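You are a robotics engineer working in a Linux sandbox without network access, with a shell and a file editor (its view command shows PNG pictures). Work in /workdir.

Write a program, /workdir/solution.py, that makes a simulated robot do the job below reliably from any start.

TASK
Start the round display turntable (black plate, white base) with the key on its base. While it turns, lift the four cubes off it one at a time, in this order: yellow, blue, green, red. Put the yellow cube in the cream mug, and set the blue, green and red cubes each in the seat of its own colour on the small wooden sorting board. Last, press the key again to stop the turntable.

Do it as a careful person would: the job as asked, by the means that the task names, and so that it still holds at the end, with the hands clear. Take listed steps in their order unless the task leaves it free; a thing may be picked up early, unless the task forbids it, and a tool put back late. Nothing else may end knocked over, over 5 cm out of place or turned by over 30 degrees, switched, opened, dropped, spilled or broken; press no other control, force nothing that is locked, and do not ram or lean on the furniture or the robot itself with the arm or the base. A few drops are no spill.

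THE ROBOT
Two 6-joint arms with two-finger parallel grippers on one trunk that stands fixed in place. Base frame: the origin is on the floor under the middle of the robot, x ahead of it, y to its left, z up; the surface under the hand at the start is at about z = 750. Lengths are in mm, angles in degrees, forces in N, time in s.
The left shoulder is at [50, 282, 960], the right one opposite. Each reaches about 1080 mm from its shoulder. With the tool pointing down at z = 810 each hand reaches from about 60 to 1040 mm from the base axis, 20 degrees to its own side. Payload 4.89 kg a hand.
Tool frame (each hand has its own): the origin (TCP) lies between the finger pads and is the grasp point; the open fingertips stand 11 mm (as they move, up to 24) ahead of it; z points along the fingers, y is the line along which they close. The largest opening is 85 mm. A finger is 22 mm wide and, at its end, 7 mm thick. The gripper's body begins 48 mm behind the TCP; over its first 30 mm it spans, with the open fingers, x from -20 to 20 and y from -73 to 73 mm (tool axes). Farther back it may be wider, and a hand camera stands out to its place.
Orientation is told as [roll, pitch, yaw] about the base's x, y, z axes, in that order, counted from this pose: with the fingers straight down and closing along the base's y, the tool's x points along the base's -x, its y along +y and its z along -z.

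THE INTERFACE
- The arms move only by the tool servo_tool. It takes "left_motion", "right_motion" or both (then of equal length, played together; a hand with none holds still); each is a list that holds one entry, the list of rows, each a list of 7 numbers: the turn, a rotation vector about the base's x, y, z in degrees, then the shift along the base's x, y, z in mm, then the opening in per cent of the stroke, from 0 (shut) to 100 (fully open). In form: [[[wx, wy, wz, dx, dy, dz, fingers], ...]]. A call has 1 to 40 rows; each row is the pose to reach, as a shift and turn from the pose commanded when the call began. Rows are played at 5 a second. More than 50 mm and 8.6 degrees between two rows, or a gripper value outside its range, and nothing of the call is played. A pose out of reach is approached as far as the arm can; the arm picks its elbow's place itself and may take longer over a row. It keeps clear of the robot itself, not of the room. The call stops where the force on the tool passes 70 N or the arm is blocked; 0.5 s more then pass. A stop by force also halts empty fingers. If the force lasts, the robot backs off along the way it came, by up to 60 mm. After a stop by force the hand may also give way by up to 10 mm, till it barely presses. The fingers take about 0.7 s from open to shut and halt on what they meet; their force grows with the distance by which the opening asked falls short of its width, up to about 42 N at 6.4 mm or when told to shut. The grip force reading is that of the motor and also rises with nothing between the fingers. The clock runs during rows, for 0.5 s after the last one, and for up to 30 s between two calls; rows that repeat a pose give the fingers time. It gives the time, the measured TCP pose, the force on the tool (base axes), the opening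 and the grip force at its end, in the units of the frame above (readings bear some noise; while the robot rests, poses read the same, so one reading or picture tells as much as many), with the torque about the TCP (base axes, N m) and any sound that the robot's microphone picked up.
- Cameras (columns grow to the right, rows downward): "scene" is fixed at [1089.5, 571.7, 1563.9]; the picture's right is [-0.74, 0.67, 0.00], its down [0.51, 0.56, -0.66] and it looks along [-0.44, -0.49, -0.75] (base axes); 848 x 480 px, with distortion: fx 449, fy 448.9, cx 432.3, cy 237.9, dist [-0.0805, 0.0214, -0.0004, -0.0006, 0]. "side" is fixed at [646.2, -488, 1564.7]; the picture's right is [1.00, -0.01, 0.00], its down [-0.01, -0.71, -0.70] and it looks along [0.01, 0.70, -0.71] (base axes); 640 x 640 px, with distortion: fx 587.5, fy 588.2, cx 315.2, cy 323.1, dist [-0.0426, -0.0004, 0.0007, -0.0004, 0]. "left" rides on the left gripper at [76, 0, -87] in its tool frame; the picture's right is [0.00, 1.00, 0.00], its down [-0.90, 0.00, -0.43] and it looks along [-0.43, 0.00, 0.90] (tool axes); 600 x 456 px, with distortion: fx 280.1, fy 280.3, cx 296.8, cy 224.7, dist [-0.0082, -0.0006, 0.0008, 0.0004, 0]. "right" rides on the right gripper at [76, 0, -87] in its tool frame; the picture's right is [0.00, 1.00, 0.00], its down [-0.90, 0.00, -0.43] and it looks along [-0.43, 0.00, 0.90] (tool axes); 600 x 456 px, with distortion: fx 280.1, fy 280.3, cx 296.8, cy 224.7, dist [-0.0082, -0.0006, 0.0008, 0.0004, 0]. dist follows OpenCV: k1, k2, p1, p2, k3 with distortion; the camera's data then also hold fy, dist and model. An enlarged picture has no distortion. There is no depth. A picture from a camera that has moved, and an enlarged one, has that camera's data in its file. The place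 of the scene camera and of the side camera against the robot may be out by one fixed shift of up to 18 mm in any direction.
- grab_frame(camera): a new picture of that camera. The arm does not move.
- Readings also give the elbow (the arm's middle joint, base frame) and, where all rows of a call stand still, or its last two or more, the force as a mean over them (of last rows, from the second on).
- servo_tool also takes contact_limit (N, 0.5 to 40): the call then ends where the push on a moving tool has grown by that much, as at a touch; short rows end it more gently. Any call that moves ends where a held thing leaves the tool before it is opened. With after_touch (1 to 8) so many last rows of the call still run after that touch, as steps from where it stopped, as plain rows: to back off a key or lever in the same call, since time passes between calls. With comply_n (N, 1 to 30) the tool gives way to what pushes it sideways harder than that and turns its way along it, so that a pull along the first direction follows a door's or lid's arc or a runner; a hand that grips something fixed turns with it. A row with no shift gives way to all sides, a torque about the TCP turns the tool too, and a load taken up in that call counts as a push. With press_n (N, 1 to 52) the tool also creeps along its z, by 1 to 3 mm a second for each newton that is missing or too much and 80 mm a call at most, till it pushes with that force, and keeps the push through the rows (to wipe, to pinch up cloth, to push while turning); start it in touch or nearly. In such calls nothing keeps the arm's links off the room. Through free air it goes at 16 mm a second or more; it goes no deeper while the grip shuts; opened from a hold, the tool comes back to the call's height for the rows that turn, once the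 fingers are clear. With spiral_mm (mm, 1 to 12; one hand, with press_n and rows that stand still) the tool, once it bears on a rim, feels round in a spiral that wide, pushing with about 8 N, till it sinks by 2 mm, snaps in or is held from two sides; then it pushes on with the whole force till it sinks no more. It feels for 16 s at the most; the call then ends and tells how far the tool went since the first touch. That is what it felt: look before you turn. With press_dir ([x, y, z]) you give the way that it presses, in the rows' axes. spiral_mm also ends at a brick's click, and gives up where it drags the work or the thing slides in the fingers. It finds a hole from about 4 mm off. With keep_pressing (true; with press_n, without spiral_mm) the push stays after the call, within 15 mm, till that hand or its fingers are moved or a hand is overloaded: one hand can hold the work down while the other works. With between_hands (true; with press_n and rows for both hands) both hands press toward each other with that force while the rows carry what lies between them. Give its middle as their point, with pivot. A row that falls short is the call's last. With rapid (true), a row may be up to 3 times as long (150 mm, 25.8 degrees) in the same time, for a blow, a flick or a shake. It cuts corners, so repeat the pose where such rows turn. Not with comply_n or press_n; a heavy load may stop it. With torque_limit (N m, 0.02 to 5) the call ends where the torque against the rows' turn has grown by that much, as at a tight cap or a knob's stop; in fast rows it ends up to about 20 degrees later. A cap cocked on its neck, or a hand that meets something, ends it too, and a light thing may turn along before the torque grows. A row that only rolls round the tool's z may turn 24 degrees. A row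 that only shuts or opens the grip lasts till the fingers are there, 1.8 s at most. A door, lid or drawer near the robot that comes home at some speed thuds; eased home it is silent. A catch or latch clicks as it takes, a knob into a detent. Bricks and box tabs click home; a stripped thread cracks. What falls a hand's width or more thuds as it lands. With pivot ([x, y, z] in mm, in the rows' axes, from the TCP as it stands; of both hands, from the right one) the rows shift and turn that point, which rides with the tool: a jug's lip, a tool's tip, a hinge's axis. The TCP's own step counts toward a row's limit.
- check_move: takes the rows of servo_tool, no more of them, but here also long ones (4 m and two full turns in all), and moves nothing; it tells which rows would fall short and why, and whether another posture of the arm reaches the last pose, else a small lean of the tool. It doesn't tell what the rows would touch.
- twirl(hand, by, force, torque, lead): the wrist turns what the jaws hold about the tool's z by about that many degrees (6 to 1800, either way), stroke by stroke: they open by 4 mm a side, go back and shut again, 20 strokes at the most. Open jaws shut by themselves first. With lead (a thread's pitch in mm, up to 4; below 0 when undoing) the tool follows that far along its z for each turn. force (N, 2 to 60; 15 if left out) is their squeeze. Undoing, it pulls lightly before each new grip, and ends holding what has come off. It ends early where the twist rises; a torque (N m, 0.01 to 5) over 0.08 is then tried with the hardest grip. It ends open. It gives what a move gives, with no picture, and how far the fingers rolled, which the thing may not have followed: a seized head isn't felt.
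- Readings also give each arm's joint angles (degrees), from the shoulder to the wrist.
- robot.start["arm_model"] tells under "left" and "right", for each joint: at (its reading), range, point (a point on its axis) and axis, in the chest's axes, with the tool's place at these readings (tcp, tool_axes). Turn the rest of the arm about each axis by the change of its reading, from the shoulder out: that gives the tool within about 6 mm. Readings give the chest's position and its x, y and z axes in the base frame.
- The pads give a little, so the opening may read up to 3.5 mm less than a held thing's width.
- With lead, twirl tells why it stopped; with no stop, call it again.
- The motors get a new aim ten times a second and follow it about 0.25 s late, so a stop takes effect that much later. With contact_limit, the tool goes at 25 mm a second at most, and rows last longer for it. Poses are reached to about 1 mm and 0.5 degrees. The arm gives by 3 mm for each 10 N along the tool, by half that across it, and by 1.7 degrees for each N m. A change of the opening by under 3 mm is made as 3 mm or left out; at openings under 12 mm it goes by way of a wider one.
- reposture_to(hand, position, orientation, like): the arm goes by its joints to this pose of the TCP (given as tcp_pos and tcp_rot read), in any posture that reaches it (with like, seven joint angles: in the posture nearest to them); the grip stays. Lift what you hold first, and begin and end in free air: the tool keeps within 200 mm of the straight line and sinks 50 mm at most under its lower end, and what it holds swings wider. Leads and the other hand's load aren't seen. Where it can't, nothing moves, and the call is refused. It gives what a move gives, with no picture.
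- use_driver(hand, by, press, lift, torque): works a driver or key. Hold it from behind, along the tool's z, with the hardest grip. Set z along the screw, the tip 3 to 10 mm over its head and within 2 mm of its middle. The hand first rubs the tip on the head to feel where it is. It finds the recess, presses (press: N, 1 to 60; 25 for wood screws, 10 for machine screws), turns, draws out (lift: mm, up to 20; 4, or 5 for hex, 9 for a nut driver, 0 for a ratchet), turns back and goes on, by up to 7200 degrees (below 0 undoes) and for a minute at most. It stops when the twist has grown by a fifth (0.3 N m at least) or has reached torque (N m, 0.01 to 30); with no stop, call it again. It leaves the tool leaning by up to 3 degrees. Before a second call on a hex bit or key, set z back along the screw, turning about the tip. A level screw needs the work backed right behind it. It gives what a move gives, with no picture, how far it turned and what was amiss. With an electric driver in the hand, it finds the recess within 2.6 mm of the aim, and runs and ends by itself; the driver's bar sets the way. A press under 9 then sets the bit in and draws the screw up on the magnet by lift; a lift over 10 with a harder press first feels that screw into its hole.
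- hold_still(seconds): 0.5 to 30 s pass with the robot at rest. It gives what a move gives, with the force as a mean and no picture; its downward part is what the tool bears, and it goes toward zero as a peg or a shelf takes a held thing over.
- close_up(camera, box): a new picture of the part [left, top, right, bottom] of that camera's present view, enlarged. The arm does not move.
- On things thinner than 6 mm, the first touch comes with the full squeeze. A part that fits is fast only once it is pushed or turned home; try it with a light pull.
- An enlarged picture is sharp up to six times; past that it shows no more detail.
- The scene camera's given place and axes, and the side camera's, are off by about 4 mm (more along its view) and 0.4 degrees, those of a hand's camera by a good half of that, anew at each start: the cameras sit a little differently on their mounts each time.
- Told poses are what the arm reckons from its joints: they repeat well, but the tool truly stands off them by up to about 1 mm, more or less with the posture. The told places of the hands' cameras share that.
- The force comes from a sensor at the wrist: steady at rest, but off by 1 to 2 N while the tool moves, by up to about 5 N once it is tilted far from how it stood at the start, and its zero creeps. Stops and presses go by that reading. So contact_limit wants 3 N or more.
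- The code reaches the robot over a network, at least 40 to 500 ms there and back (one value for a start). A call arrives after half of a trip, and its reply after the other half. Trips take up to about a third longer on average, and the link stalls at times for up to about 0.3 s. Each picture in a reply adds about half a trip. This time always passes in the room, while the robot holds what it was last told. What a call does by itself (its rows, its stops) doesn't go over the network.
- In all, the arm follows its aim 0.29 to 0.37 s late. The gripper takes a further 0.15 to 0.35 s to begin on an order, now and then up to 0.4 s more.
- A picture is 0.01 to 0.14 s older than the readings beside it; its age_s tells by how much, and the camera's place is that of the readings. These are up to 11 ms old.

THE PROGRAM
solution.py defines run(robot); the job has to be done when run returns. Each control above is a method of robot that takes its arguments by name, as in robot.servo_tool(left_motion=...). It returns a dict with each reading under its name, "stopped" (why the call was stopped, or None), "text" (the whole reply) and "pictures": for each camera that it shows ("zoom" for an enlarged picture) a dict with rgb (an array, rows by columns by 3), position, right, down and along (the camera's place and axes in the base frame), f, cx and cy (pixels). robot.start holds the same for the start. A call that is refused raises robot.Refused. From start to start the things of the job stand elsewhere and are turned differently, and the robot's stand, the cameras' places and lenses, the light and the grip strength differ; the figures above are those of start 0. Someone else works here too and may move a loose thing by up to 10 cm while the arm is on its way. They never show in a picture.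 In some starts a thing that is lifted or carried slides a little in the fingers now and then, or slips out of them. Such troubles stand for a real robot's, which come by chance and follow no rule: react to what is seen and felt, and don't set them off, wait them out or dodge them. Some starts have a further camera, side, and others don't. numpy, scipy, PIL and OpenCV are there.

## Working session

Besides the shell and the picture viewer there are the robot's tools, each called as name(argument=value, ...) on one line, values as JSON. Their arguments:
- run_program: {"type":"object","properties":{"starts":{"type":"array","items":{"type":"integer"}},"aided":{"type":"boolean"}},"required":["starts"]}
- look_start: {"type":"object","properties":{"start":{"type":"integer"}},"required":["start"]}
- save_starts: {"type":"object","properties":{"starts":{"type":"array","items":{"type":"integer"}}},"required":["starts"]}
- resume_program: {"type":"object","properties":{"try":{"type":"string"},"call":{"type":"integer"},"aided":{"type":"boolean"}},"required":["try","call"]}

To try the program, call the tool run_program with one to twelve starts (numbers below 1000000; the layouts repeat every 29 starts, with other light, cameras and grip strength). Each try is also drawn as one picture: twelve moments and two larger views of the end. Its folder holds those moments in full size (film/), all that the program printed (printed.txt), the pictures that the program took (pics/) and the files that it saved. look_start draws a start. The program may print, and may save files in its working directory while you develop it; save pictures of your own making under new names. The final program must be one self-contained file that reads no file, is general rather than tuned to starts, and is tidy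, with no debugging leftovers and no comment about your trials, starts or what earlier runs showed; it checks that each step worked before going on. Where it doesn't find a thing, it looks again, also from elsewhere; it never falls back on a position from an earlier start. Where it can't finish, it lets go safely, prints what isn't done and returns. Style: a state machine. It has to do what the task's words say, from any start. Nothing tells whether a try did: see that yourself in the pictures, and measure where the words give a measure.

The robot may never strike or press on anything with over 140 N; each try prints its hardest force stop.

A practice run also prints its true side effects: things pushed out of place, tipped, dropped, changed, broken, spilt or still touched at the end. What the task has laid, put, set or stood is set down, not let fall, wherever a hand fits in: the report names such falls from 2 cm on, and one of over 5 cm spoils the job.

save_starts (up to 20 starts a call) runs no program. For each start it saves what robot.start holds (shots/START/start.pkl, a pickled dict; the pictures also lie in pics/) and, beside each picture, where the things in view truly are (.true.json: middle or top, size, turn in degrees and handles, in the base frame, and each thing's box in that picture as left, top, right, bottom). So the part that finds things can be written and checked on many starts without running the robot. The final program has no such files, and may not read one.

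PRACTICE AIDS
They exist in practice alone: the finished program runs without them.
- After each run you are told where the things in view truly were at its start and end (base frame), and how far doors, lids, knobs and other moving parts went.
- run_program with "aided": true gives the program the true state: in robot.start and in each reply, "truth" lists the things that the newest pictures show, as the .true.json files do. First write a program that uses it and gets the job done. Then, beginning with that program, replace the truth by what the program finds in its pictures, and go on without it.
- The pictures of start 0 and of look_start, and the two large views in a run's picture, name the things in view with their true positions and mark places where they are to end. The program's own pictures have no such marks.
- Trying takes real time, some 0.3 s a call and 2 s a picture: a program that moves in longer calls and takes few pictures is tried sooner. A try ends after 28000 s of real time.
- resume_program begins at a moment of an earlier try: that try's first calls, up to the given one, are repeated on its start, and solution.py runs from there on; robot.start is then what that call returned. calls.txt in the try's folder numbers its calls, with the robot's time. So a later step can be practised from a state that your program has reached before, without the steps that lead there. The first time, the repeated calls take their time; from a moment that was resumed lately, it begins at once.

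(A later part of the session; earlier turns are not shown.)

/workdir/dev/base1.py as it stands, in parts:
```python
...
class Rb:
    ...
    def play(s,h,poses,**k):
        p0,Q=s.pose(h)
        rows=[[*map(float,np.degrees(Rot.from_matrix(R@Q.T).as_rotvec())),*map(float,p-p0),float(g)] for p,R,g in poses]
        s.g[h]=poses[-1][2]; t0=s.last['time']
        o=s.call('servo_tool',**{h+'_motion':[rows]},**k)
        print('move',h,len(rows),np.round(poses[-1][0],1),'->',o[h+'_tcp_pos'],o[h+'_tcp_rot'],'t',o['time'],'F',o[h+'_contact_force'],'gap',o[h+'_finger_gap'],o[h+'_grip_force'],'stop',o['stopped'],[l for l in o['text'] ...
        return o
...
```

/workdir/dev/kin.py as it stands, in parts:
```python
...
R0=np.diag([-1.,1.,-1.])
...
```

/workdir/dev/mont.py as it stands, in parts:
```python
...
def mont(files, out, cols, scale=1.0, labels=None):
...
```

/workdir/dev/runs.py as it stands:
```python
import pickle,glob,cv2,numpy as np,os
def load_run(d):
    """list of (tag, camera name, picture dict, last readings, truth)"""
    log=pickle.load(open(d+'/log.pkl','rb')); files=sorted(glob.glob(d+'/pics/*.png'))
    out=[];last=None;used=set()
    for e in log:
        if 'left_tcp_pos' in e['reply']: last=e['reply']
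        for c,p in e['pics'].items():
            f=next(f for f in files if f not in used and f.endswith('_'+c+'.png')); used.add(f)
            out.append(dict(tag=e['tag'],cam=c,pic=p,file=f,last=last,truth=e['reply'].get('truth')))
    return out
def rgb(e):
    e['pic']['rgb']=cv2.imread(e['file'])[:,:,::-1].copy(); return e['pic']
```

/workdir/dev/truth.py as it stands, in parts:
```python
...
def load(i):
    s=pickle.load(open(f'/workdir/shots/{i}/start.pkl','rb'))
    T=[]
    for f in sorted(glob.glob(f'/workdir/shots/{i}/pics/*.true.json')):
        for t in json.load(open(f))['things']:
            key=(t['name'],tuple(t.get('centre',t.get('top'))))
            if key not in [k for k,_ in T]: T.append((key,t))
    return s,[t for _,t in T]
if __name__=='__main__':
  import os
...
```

View /workdir/dev/a.png

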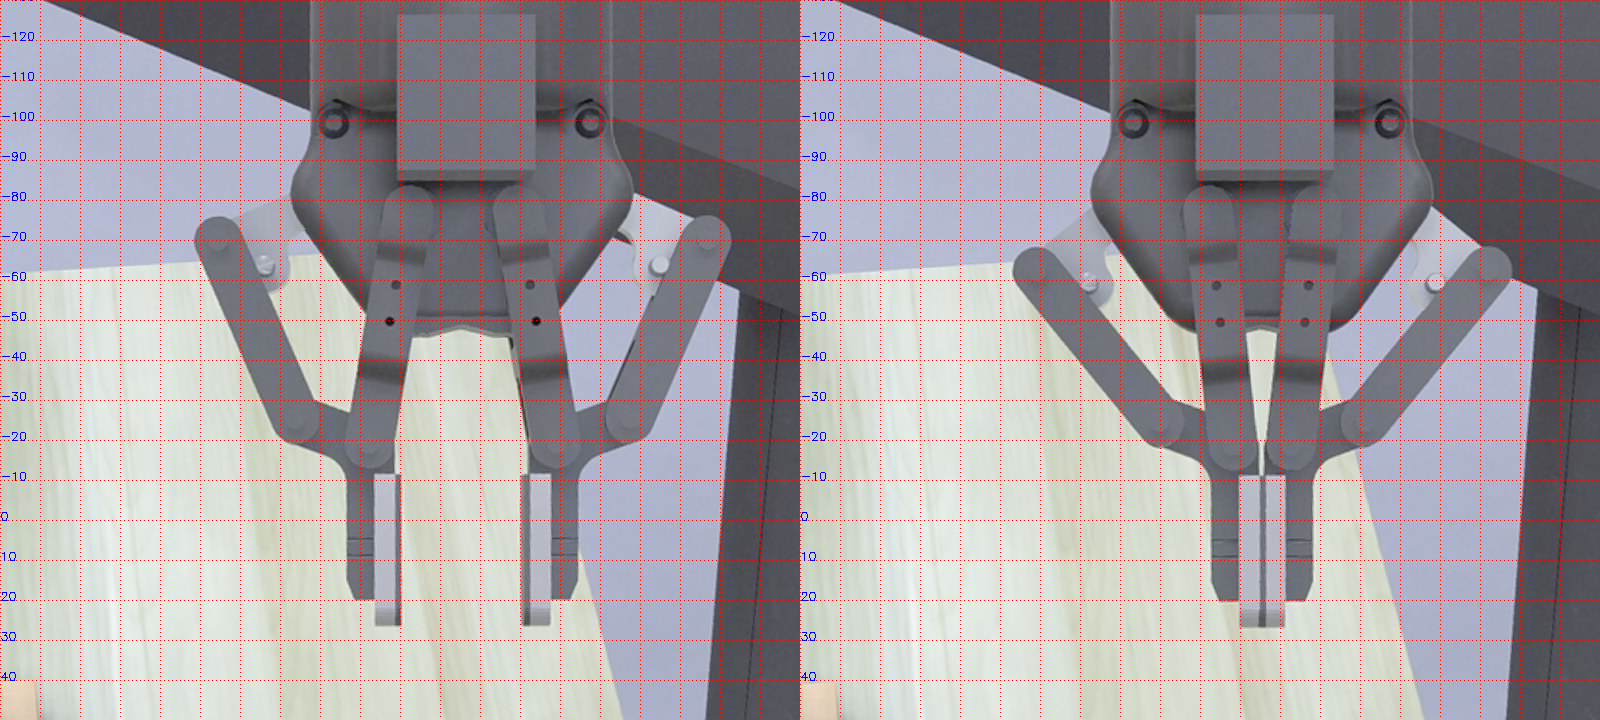

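View /workdir/dev/b.png

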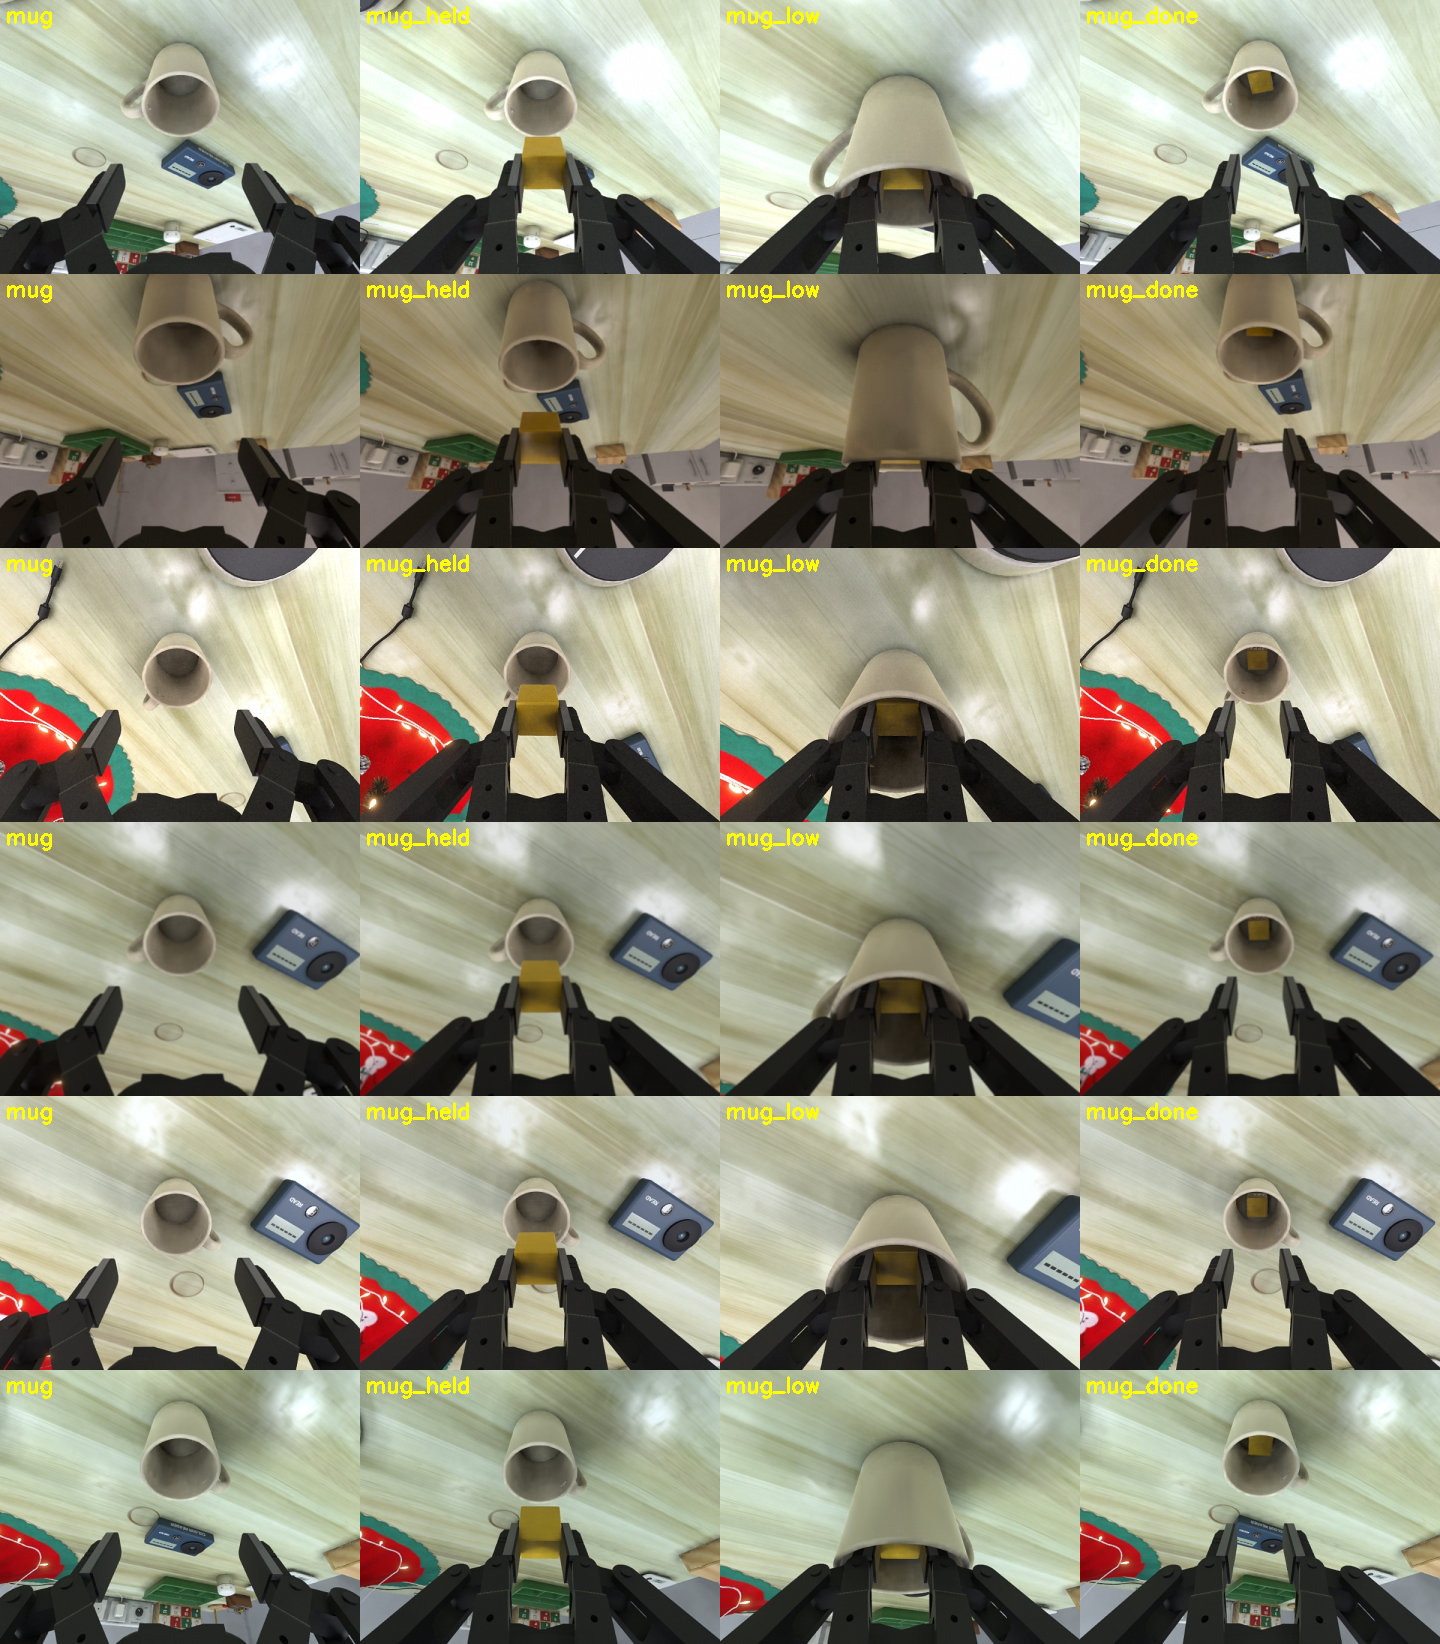

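```bash
cd /workdir/dev; cat > vis0.py <<'E'
import numpy as np, cv2
from scipy.spatial.transform import Rotation as Rot
from scipy.optimize import least_squares
def unit(v): return v/np.linalg.norm(v,axis=-1,keepdims=True)
class View:
    def __init__(s,pic,pose=None):
        s.rgb=np.ascontiguousarray(pic['rgb'])
        if pose is None: pose=(np.array(pic['position'],float),Rot.from_matrix(np.column_stack([pic['right'],pic['down'],pic['along']])).as_matrix())
        s.eye,s.axes=pose
        s.K=np.array([[pic['f'],0,pic['cx']],[0,pic.get('fy',pic['f']),pic['cy']],[0,0,1.]])
        s.dist=np.array(pic.get('dist',np.zeros(5)),float)
        s.grey=cv2.cvtColor(s.rgb,cv2.COLOR_RGB2GRAY).astype('f4')
    def project(s,P):
        c=(np.asarray(P,float)-s.eye)@s.axes; z=np.where(c[...,2]>1,c[...,2],np.nan)
        x,y=c[...,0]/z,c[...,1]/z; r=x*x+y*y; k1,k2,p1,p2,k3=s.dist
        g=1+r*(k1+r*(k2+r*k3))
        return np.stack([s.K[0,0]*(x*g+2*p1*x*y+p2*(r+2*x*x))+s.K[0,2],s.K[1,1]*(y*g+2*p2*x*y+p1*(r+2*y*y))+s.K[1,2]],-1)
    def rays(s,uv):
        n=cv2.undistortPoints(np.asarray(uv,float).reshape(-1,1,2),s.K,s.dist)[:,0]
        return unit(np.c_[n,np.ones(len(n))])@s.axes.T
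E
python3 - <<'E'
from vis0 import *; from truth import load; from mont import mont
ims=[]
for i in (0,4,14,22):
    s,T=load(i); p=s['pictures']['left']
    v=View(p,(np.array([76,0,-87.]),Rot.from_matrix(np.array([[0,1,0],[-.9025,0,-.4307],[-.4307,0,.9025]]).T).as_matrix()))
    k=6; im=cv2.resize(p['rgb'][250:360,120:230,::-1],None,fx=k,fy=k,interpolation=cv2.INTER_NEAREST)
    im=(255*(im/255)**.6).astype('u1')
    for x in(-11,11):
        for y in(-42.65,-49.65):
            for z in(11,-26.5):
                u=(v.project([x,y,z])-[120,250]+.5)*k; cv2.circle(im,tuple(u.astype(int)),3,(0,0,255),-1)
    ims.append(im)
mont(ims,'a.png',2)
# colour statistics
import collections
st=collections.defaultdict(list)
from runs import *
for i in (1,4,6,14,18,22):
    for e in load_run(f'../runs/005_start{i}'):
        if e['tag'].startswith(('cube_','held_')):
            col=e['tag'][5:]; v=View(rgb(e)); hsv=cv2.cvtColor(v.rgb.astype('f4')/255,cv2.COLOR_RGB2HSV)
            t=np.array(e['last'][e['cam']+'_tcp_pos'])
            c=min((q for q in e['truth'] if q['name']=='cube'),key=lambda q:np.linalg.norm(np.array(q['centre'])-t))
            u=v.project(c['centre']); r=280*11/np.linalg.norm(np.array(c['centre'])-v.eye)
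            m=np.zeros(hsv.shape[:2],'u1'); cv2.circle(m,tuple(u.astype(int)),int(r),1,-1)
            h=hsv[m>0]; 
            if col=='red': h[:,0]=(h[:,0]+180)%360-180
            st[col].append((i,e['tag'],np.percentile(h,[2,50,98],axis=0).T.round(2).tolist()))
for c in st:
    for r in st[c]: print(r[0],r[1],[[round(a,2) for a in b] for b in r[2]])
E
```

```text
1 cube_yellow [[44.46, 46.18, 47.69], [0.73, 0.78, 0.82], [0.61, 0.75, 0.8]]
1 held_yellow [[44.9, 46.49, 48.18], [0.66, 0.76, 0.82], [0.47, 0.57, 0.74]]
4 cube_yellow [[41.74, 42.8, 43.53], [0.79, 0.87, 0.93], [0.56, 0.67, 0.71]]
4 held_yellow [[31.36, 37.04, 41.28], [0.33, 0.59, 0.85], [0.45, 0.51, 0.62]]
6 cube_yellow [[42.92, 44.14, 45.27], [0.75, 0.83, 0.88], [0.6, 0.8, 0.83]]
6 held_yellow [[34.91, 40.19, 45.0], [0.43, 0.61, 0.88], [0.48, 0.57, 0.75]]
14 cube_yellow [[43.03, 45.0, 46.12], [0.77, 0.82, 0.85], [0.46, 0.59, 0.64]]
14 held_yellow [[42.76, 43.85, 45.0], [0.73, 0.79, 0.85], [0.33, 0.39, 0.47]]
18 cube_yellow [[44.8, 45.53, 46.27], [0.74, 0.79, 0.83], [0.69, 0.76, 0.83]]
18 held_yellow [[42.19, 43.64, 45.14], [0.69, 0.73, 0.8], [0.35, 0.42, 0.6]]
22 cube_yellow [[48.44, 49.35, 50.16], [0.72, 0.76, 0.87], [0.57, 0.58, 0.66]]
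22 held_yellow [[46.25, 47.23, 48.26], [0.56, 0.71, 0.75], [0.29, 0.54, 0.56]]
1 cube_blue [[216.87, 220.18, 221.45], [0.67, 0.73, 0.8], [0.43, 0.6, 0.67]]
1 held_blue [[217.93, 220.25, 222.5], [0.6, 0.7, 0.77], [0.4, 0.49, 0.67]]
4 cube_blue [[215.56, 218.12, 219.49], [0.66, 0.72, 0.75], [0.29, 0.45, 0.47]]
4 held_blue [[215.22, 223.78, 240.0], [0.13, 0.42, 0.64], [0.29, 0.35, 0.5]]
6 cube_blue [[217.28, 219.17, 220.8], [0.64, 0.73, 0.77], [0.44, 0.65, 0.69]]
6 held_blue [[217.78, 222.0, 226.67], [0.35, 0.57, 0.71], [0.4, 0.46, 0.82]]
14 cube_blue [[216.61, 219.04, 220.0], [0.69, 0.75, 0.83], [0.27, 0.42, 0.45]]
14 held_blue [[218.26, 219.62, 221.54], [0.57, 0.68, 0.74], [0.28, 0.33, 0.4]]
18 cube_blue [[218.88, 219.81, 220.53], [0.67, 0.74, 0.77], [0.58, 0.64, 0.69]]
18 held_blue [[218.46, 220.0, 221.89], [0.56, 0.69, 0.75], [0.3, 0.35, 0.47]]
22 cube_blue [[215.73, 217.87, 218.64], [0.67, 0.74, 0.78], [0.45, 0.64, 0.67]]
22 held_blue [[216.0, 220.34, 223.2], [0.35, 0.58, 0.68], [0.38, 0.45, 0.67]]
1 cube_green [[155.04, 156.52, 158.27], [0.7, 0.75, 0.79], [0.55, 0.6, 0.67]]
1 held_green [[153.55, 157.97, 159.81], [0.68, 0.75, 0.82], [0.37, 0.44, 0.59]]
4 cube_green [[148.05, 151.25, 152.35], [0.67, 0.77, 0.8], [0.39, 0.49, 0.52]]
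4 held_green [[142.11, 148.33, 150.57], [0.15, 0.52, 0.87], [0.36, 0.42, 0.5]]
6 cube_green [[154.29, 156.0, 157.38], [0.7, 0.76, 0.8], [0.62, 0.65, 0.69]]
6 held_green [[151.28, 156.28, 162.86], [0.35, 0.57, 0.85], [0.46, 0.53, 0.8]]
14 cube_green [[153.49, 154.55, 155.56], [0.74, 0.77, 0.85], [0.32, 0.48, 0.55]]
14 held_green [[151.31, 153.75, 155.45], [0.69, 0.74, 0.83], [0.25, 0.29, 0.37]]
18 cube_green [[154.95, 157.57, 158.5], [0.72, 0.77, 0.81], [0.51, 0.58, 0.64]]
18 held_green [[151.72, 156.47, 158.0], [0.68, 0.73, 0.82], [0.29, 0.34, 0.48]]
22 cube_green [[151.53, 154.42, 155.22], [0.68, 0.78, 0.86], [0.55, 0.67, 0.7]]
22 held_green [[149.41, 154.52, 160.91], [0.31, 0.57, 0.82], [0.42, 0.51, 0.71]]
1 cube_red [[-11.29, -9.66, -8.18], [0.69, 0.77, 0.88], [0.38, 0.6, 0.66]]
1 held_red [[-12.55, -10.67, -8.65], [0.67, 0.76, 0.93], [0.36, 0.44, 0.57]]
4 cube_red [[-7.83, -6.96, -5.77], [0.74, 0.83, 0.94], [0.27, 0.54, 0.57]]
4 held_red [[-9.37, -7.1, -4.14], [0.19, 0.5, 0.97], [0.38, 0.44, 0.56]]
6 cube_red [[-10.56, -8.96, -7.06], [0.69, 0.8, 0.92], [0.36, 0.66, 0.71]]
6 held_red [[-20.45, -11.71, -7.68], [0.31, 0.55, 0.93], [0.48, 0.54, 0.76]]
14 cube_red [[-10.0, -8.76, -7.76], [0.76, 0.81, 0.95], [0.24, 0.44, 0.49]]
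14 held_red [[-10.24, -8.31, -6.67], [0.7, 0.75, 0.95], [0.25, 0.31, 0.36]]
18 cube_red [[-11.45, -10.38, -9.4], [0.72, 0.8, 0.93], [0.36, 0.63, 0.67]]
18 held_red [[-11.54, -10.1, -8.48], [0.66, 0.72, 0.9], [0.29, 0.35, 0.47]]
22 cube_red [[-9.26, -8.44, -7.5], [0.72, 0.8, 0.82], [0.47, 0.64, 0.67]]
22 held_red [[-17.14, -10.0, -7.06], [0.29, 0.59, 0.95], [0.38, 0.45, 0.65]]
```

View /workdir/dev/a.png

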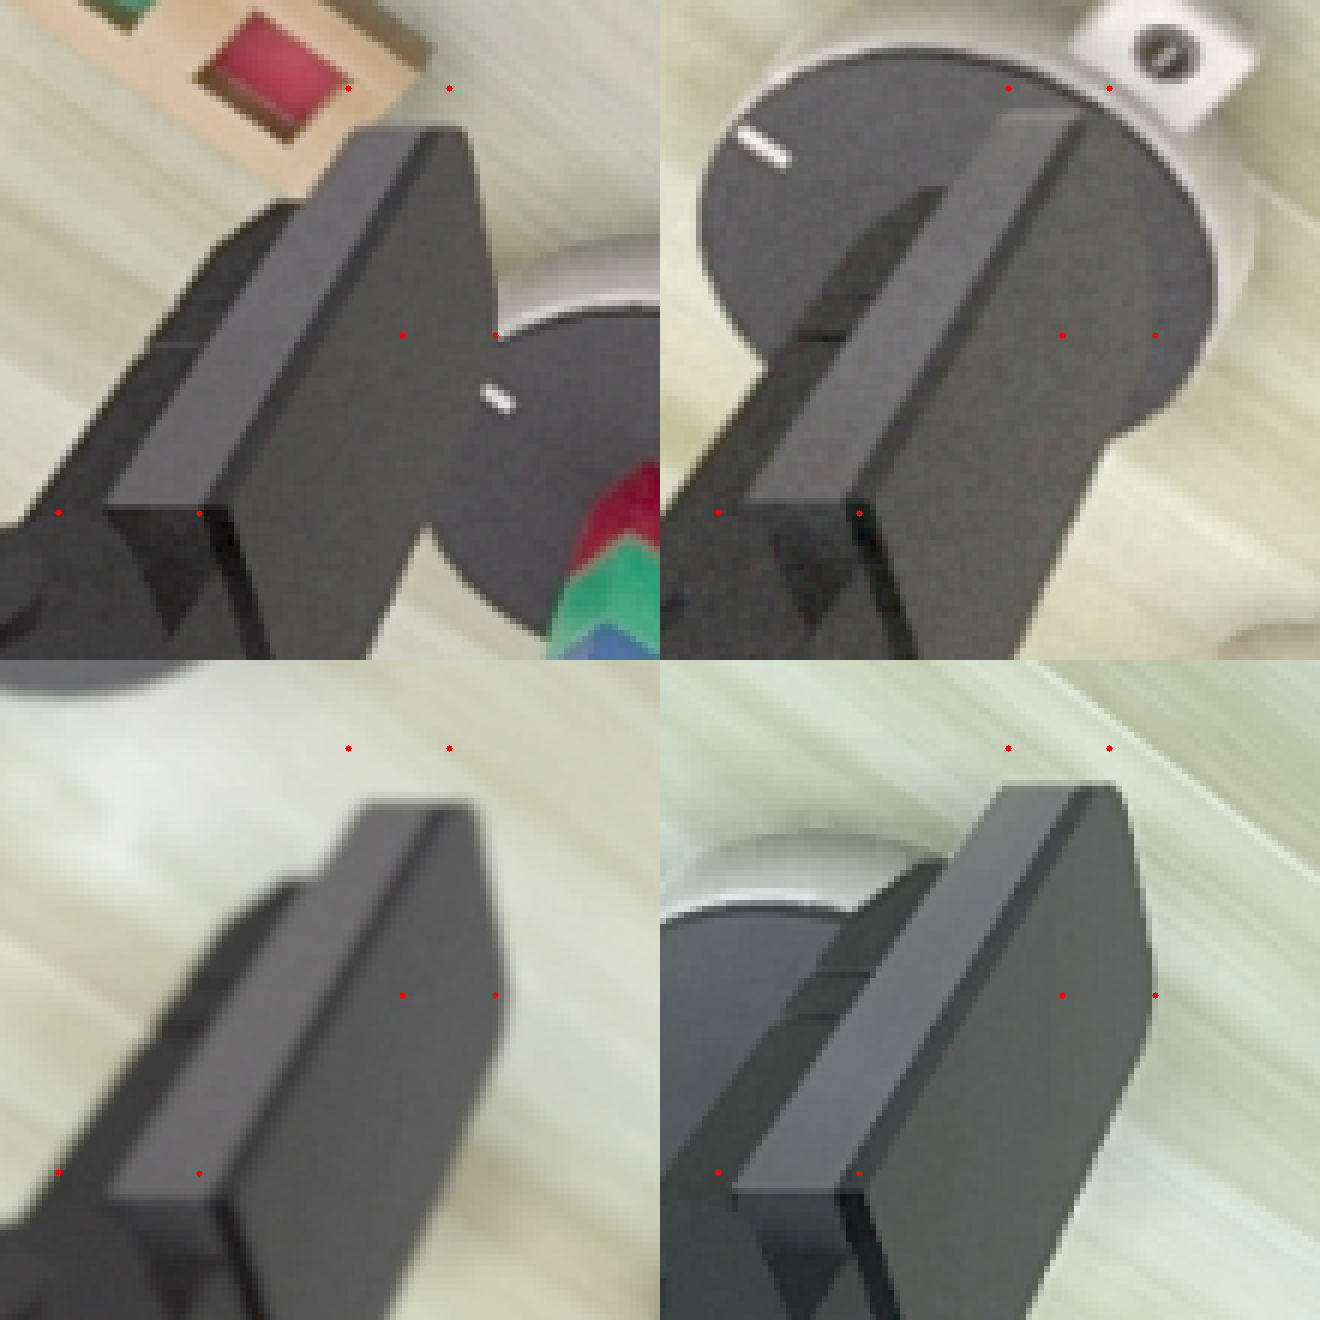

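```bash
cd /workdir/dev; cat >> vis0.py <<'E'
def sample(img,uv):
    uv=np.nan_to_num(uv,nan=-99).astype('f4')
    return cv2.remap(img,uv[...,0],uv[...,1],cv2.INTER_LINEAR,borderMode=cv2.BORDER_CONSTANT,borderValue=(np.nan,)*4)
def edges(img,uv,normal,reach):
    """Strongest rise of img along each normal within reach px -> points, strength"""
    t=np.arange(-reach-1,reach+1.01,.25)
    prof=sample(img,uv[:,None]+t[:,None]*normal[:,None])
    d=prof[:,8:]-prof[:,:-8]
    if d.ndim==3: d=np.linalg.norm(d,axis=2)
    d=np.nan_to_num(d); 
    d=cv2.GaussianBlur(d,(7,1),1.5)
    k=np.clip(d.argmax(1),1,d.shape[1]-2); i=np.arange(len(k))
    a,b,c=d[i,k-1],d[i,k],d[i,k+1]
    ok=(b>=a)&(b>=c)
    off=t[4:-4][k]+.25*np.clip(.5*(a-c)/np.minimum(a-2*b+c,-1e-9),-1,1)
    return uv+off[:,None]*normal,b*ok
E
cat > calib.py <<'E'
from vis0 import *; from truth import load; from runs import *
from kin import R0
import pickle
NOM=(np.array([76,0,-87.]),Rot.from_matrix(np.array([[0,1,0],[-.9025,0,-.4307],[-.4307,0,.9025]]).T).as_matrix())
def model(gap,D):
    yin,ztip,xfar,zfront,yout=D
    P=[];T=[];N=[];K=[]
    for s in(-1,1):
        y=gap/2+yin
        for k,(a,b,n,c) in enumerate([((xfar,y,-15),(xfar,y,4),(0,-1,0),14),((-5,y,ztip),(5,y,ztip),(0,-1,0),10),((11,y+1.5,zfront),(11,y+5,zfront),(0,0,1),10),((11,y+yout,2),(11,y+yout,5),(0,1,0),4)]):
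            m=np.array([1,s,1]); a=np.array(a)*m;b=np.array(b)*m
            P+=list(np.linspace(a,b,c));T+=[unit(b-a)]*c;N+=[np.array(n)*m]*c;K+=[k]*c
    return np.array(P),np.array(T),np.array(N,float),np.array(K)
def pose(d): return NOM[0]+d[:3],Rot.from_rotvec(np.radians(d[3:])).as_matrix()@NOM[1]
def resid(d,rays,P,T):
    e,A=pose(d); n=unit(np.cross(rays@A.T,T)); return np.sum(n*(P-e),1)
def calib(pic,gap,D,d=np.zeros(6)):
    P,T,N,K=model(gap,D)
    for reach in(14,5,2.5):
        v=View(pic,pose(d)); uv=v.project(P); t=unit(v.project(P+T)-uv); n=t[:,::-1]*[1,-1]; n*=np.sign(np.sum(n*(v.project(P+N)-uv),1))[:,None]
        q,st=edges(v.grey,uv,n,reach); ok=st>15
        rays=v.rays(q[ok])@v.axes
        f=lambda d:np.r_[resid(d,rays,P[ok],T[ok])/.15,d[:3]/2.5,d[3:]/.22]
        r=least_squares(f,d,loss='cauchy',f_scale=reach/2.5); d=r.x
    return d,rays,ok,resid(d,rays,P[ok],T[ok])
if __name__=='__main__':
    pics=[]
    for i in range(29):
        s,_=load(i)
        for h in('left','right'): pics.append((i,h,s['pictures'][h],s[h+'_finger_gap']))
    D=np.array([0,11,-11,7.5,6.5])
    for it in range(3):
        R=[calib(p,g,D) for _,_,p,g in pics]
        ds=np.array([r[0] for r in R]); print(D.round(2),'mean',ds.mean(0).round(2),'sd',ds.std(0).round(2),'rms',np.median([np.sqrt(np.mean(np.minimum(r[3]**2,.25))) for r in R]).round(3))
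        good=[k for k,r in enumerate(R) if (np.abs(r[3])<.3).sum()>60]
        def f(x):
            D=x[:5]; out=[]
            for j,k in enumerate(good):
                P,T,N,K=model(pics[k][3],D); d=x[5+6*j:11+6*j]; _,rays,ok,r0=R[k]; inl=np.abs(r0)<.6
                out+=[resid(d,rays,P[ok],T[ok])[inl]/.5,d[:3]/2,d[3:]/.22]
            return np.concatenate(out+[[D[0]/.1]])
        r=least_squares(f,np.r_[D,ds[good].ravel()],max_nfev=4); D=r.x[:5]
    print(D,len(good))
    for (i,h,_,_),r in zip(pics,R): print(i,h,r[0].round(2),(np.abs(r[3])<.3).sum())
E
time python3 calib.py
```

```text
[  0.   11.  -11.    7.5   6.5] mean [-0.74 -0.01 -0.58 -0.06  0.3  -0.05] sd [1.69 1.64 1.96 0.15 0.38 0.31] rms 0.079
[ -0.03  11.29 -10.68   7.96   6.54] mean [-0.16  0.06  0.13 -0.04  0.01 -0.02] sd [1.56 1.6  1.95 0.14 0.08 0.32] rms 0.068
[ -0.03  11.23 -10.64   7.96   6.57] mean [-0.11  0.02  0.05 -0.05  0.   -0.04] sd [1.56 1.59 1.91 0.14 0.08 0.27] rms 0.069
[ -0.0259066   11.20828954 -10.63574603   7.93630592   6.57185798] 44
0 left [ 2.6  -0.01 -2.22 -0.06  0.   -0.12] 67
0 right [ 0.74  0.8  -0.17 -0.13  0.03  0.66] 51
1 left [ 0.35 -3.95  1.76 -0.21  0.03  0.18] 71
1 right [ 0.58  2.22  0.77  0.16 -0.03 -0.16] 74
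2 left [-0.27  0.28  0.8  -0.28  0.03  0.12] 59
2 right [ 1.58 -0.16 -0.48  0.1   0.05  0.01] 72
3 left [-1.28  1.04  1.14 -0.14  0.02 -0.13] 75
3 right [ 1.15 -2.45 -0.7  -0.16  0.06  0.01] 76
4 left [ 0.33 -2.54 -2.77  0.01  0.18 -1.41] 48
4 right [ 1.09 -1.7   0.82 -0.05  0.07 -0.16] 64
5 left [-1.18  1.9  -2.62 -0.15 -0.13 -0.06] 59
5 right [-1.26  1.64 -0.76 -0.06 -0.05 -0.12] 63
6 left [-0.26 -0.15  1.2   0.18  0.07 -0.43] 76
6 right [ 1.92  0.7  -1.78  0.   -0.17  0.1 ] 76
7 left [-3.36  1.1  -0.   -0.05 -0.03 -0.23] 76
7 right [ 1.11  0.42  1.26 -0.02 -0.01 -0.35] 58
8 left [-2.71 -3.22  2.04  0.11  0.01  0.03] 71
8 right [ 0.64  0.14  0.05  0.09  0.02 -0.15] 59
9 left [-2.37 -0.95  0.08 -0.31  0.15 -0.03] 70
9 right [ 3.18  0.78 -2.7  -0.24 -0.07 -0.02] 69
10 left [-2.65 -1.91  3.15 -0.08  0.13  0.03] 76
10 right [ 1.91  0.71  1.98 -0.11 -0.03 -0.06] 73
11 left [ 0.05 -0.71 -1.27 -0.11  0.06 -0.21] 60
11 right [ 0.13  0.03  3.29  0.13 -0.04 -0.1 ] 55
12 left [ 0.13  0.25 -1.89  0.16 -0.   -0.22] 76
12 right [ 2.04  0.34 -2.87 -0.07 -0.02 -0.06] 76
13 left [-1.27  5.22 -2.19  0.03  0.04  0.63] 70
13 right [ 1.49  0.07 -2.29  0.12 -0.02  0.12] 71
14 left [ 1.25 -1.46  0.77 -0.09  0.12  0.15] 76
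14 right [ 0.94 -1.89 -3.1  -0.01 -0.08 -0.06] 64
15 left [-1.32  0.65 -1.81 -0.12  0.08  0.18] 76
15 right [-1.59 -0.15  2.59  0.02 -0.07 -0.32] 76
16 left [ 0.93 -0.76  1.22 -0.1  -0.05 -0.12] 71
16 right [-1.81  1.8  -0.17  0.09  0.07 -0.06] 49
17 left [-1.35 -2.34 -2.37 -0.23 -0.03  0.06] 68
17 right [-0.73 -0.58  4.78 -0.08  0.12  0.25] 71
18 left [ 0.14  0.84  1.01 -0.4  -0.08  0.06] 75
18 right [ 1.08  2.38 -3.11 -0.18  0.03  0.09] 76
19 left [-1.12 -1.41 -1.13  0.13 -0.09 -0.14] 76
19 right [-0.48  0.42 -0.02 -0.14 -0.07 -0.21] 75
20 left [-0.55  1.79  2.36 -0.17  0.05  0.16] 61
20 right [-0.51 -0.58  0.01 -0.04 -0.21  0.09] 76
21 left [ 0.45  1.94  1.1  -0.01  0.11 -0.23] 76
21 right [ 1.22 -0.49 -0.2   0.12  0.1   0.11] 75
22 left [-0.45 -1.05  2.51  0.22 -0.08 -0.15] 76
22 right [ 0.1   1.01  1.25  0.11  0.12 -0.21] 55
23 left [-3.74 -0.89  0.91  0.1  -0.09 -0.16] 76
23 right [ 1.79  0.56 -0.43 -0.09 -0.02  0.12] 60
24 left [-3.01 -1.55  0.84  0.05  0.09 -0.04] 57
24 right [-0.98  2.26 -2.06  0.04  0.06  0.02] 59
25 left [-1.91 -0.45  2.91 -0.2   0.01  0.3 ] 54
25 right [-0.66  0.48  0.14  0.09 -0.06  0.09] 72
26 left [ 3.03  0.67 -1.77 -0.25 -0.   -0.03] 72
26 right [-0.91 -2.11  3.58 -0.04  0.02 -0.04] 69
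27 left [ 0.38 -1.35 -0.24 -0.    0.01  0.08] 76
27 right [-1.84  2.49  2.2  -0.04 -0.06 -0.27] 64
28 left [-0.72  0.76 -0.02  0.02 -0.01 -0.13] 68
28 right [ 1.35  0.21 -2.75 -0.3  -0.03  0.08] 63
real	1m12.171s
user	1m12.964s
sys	0m2.286s
```

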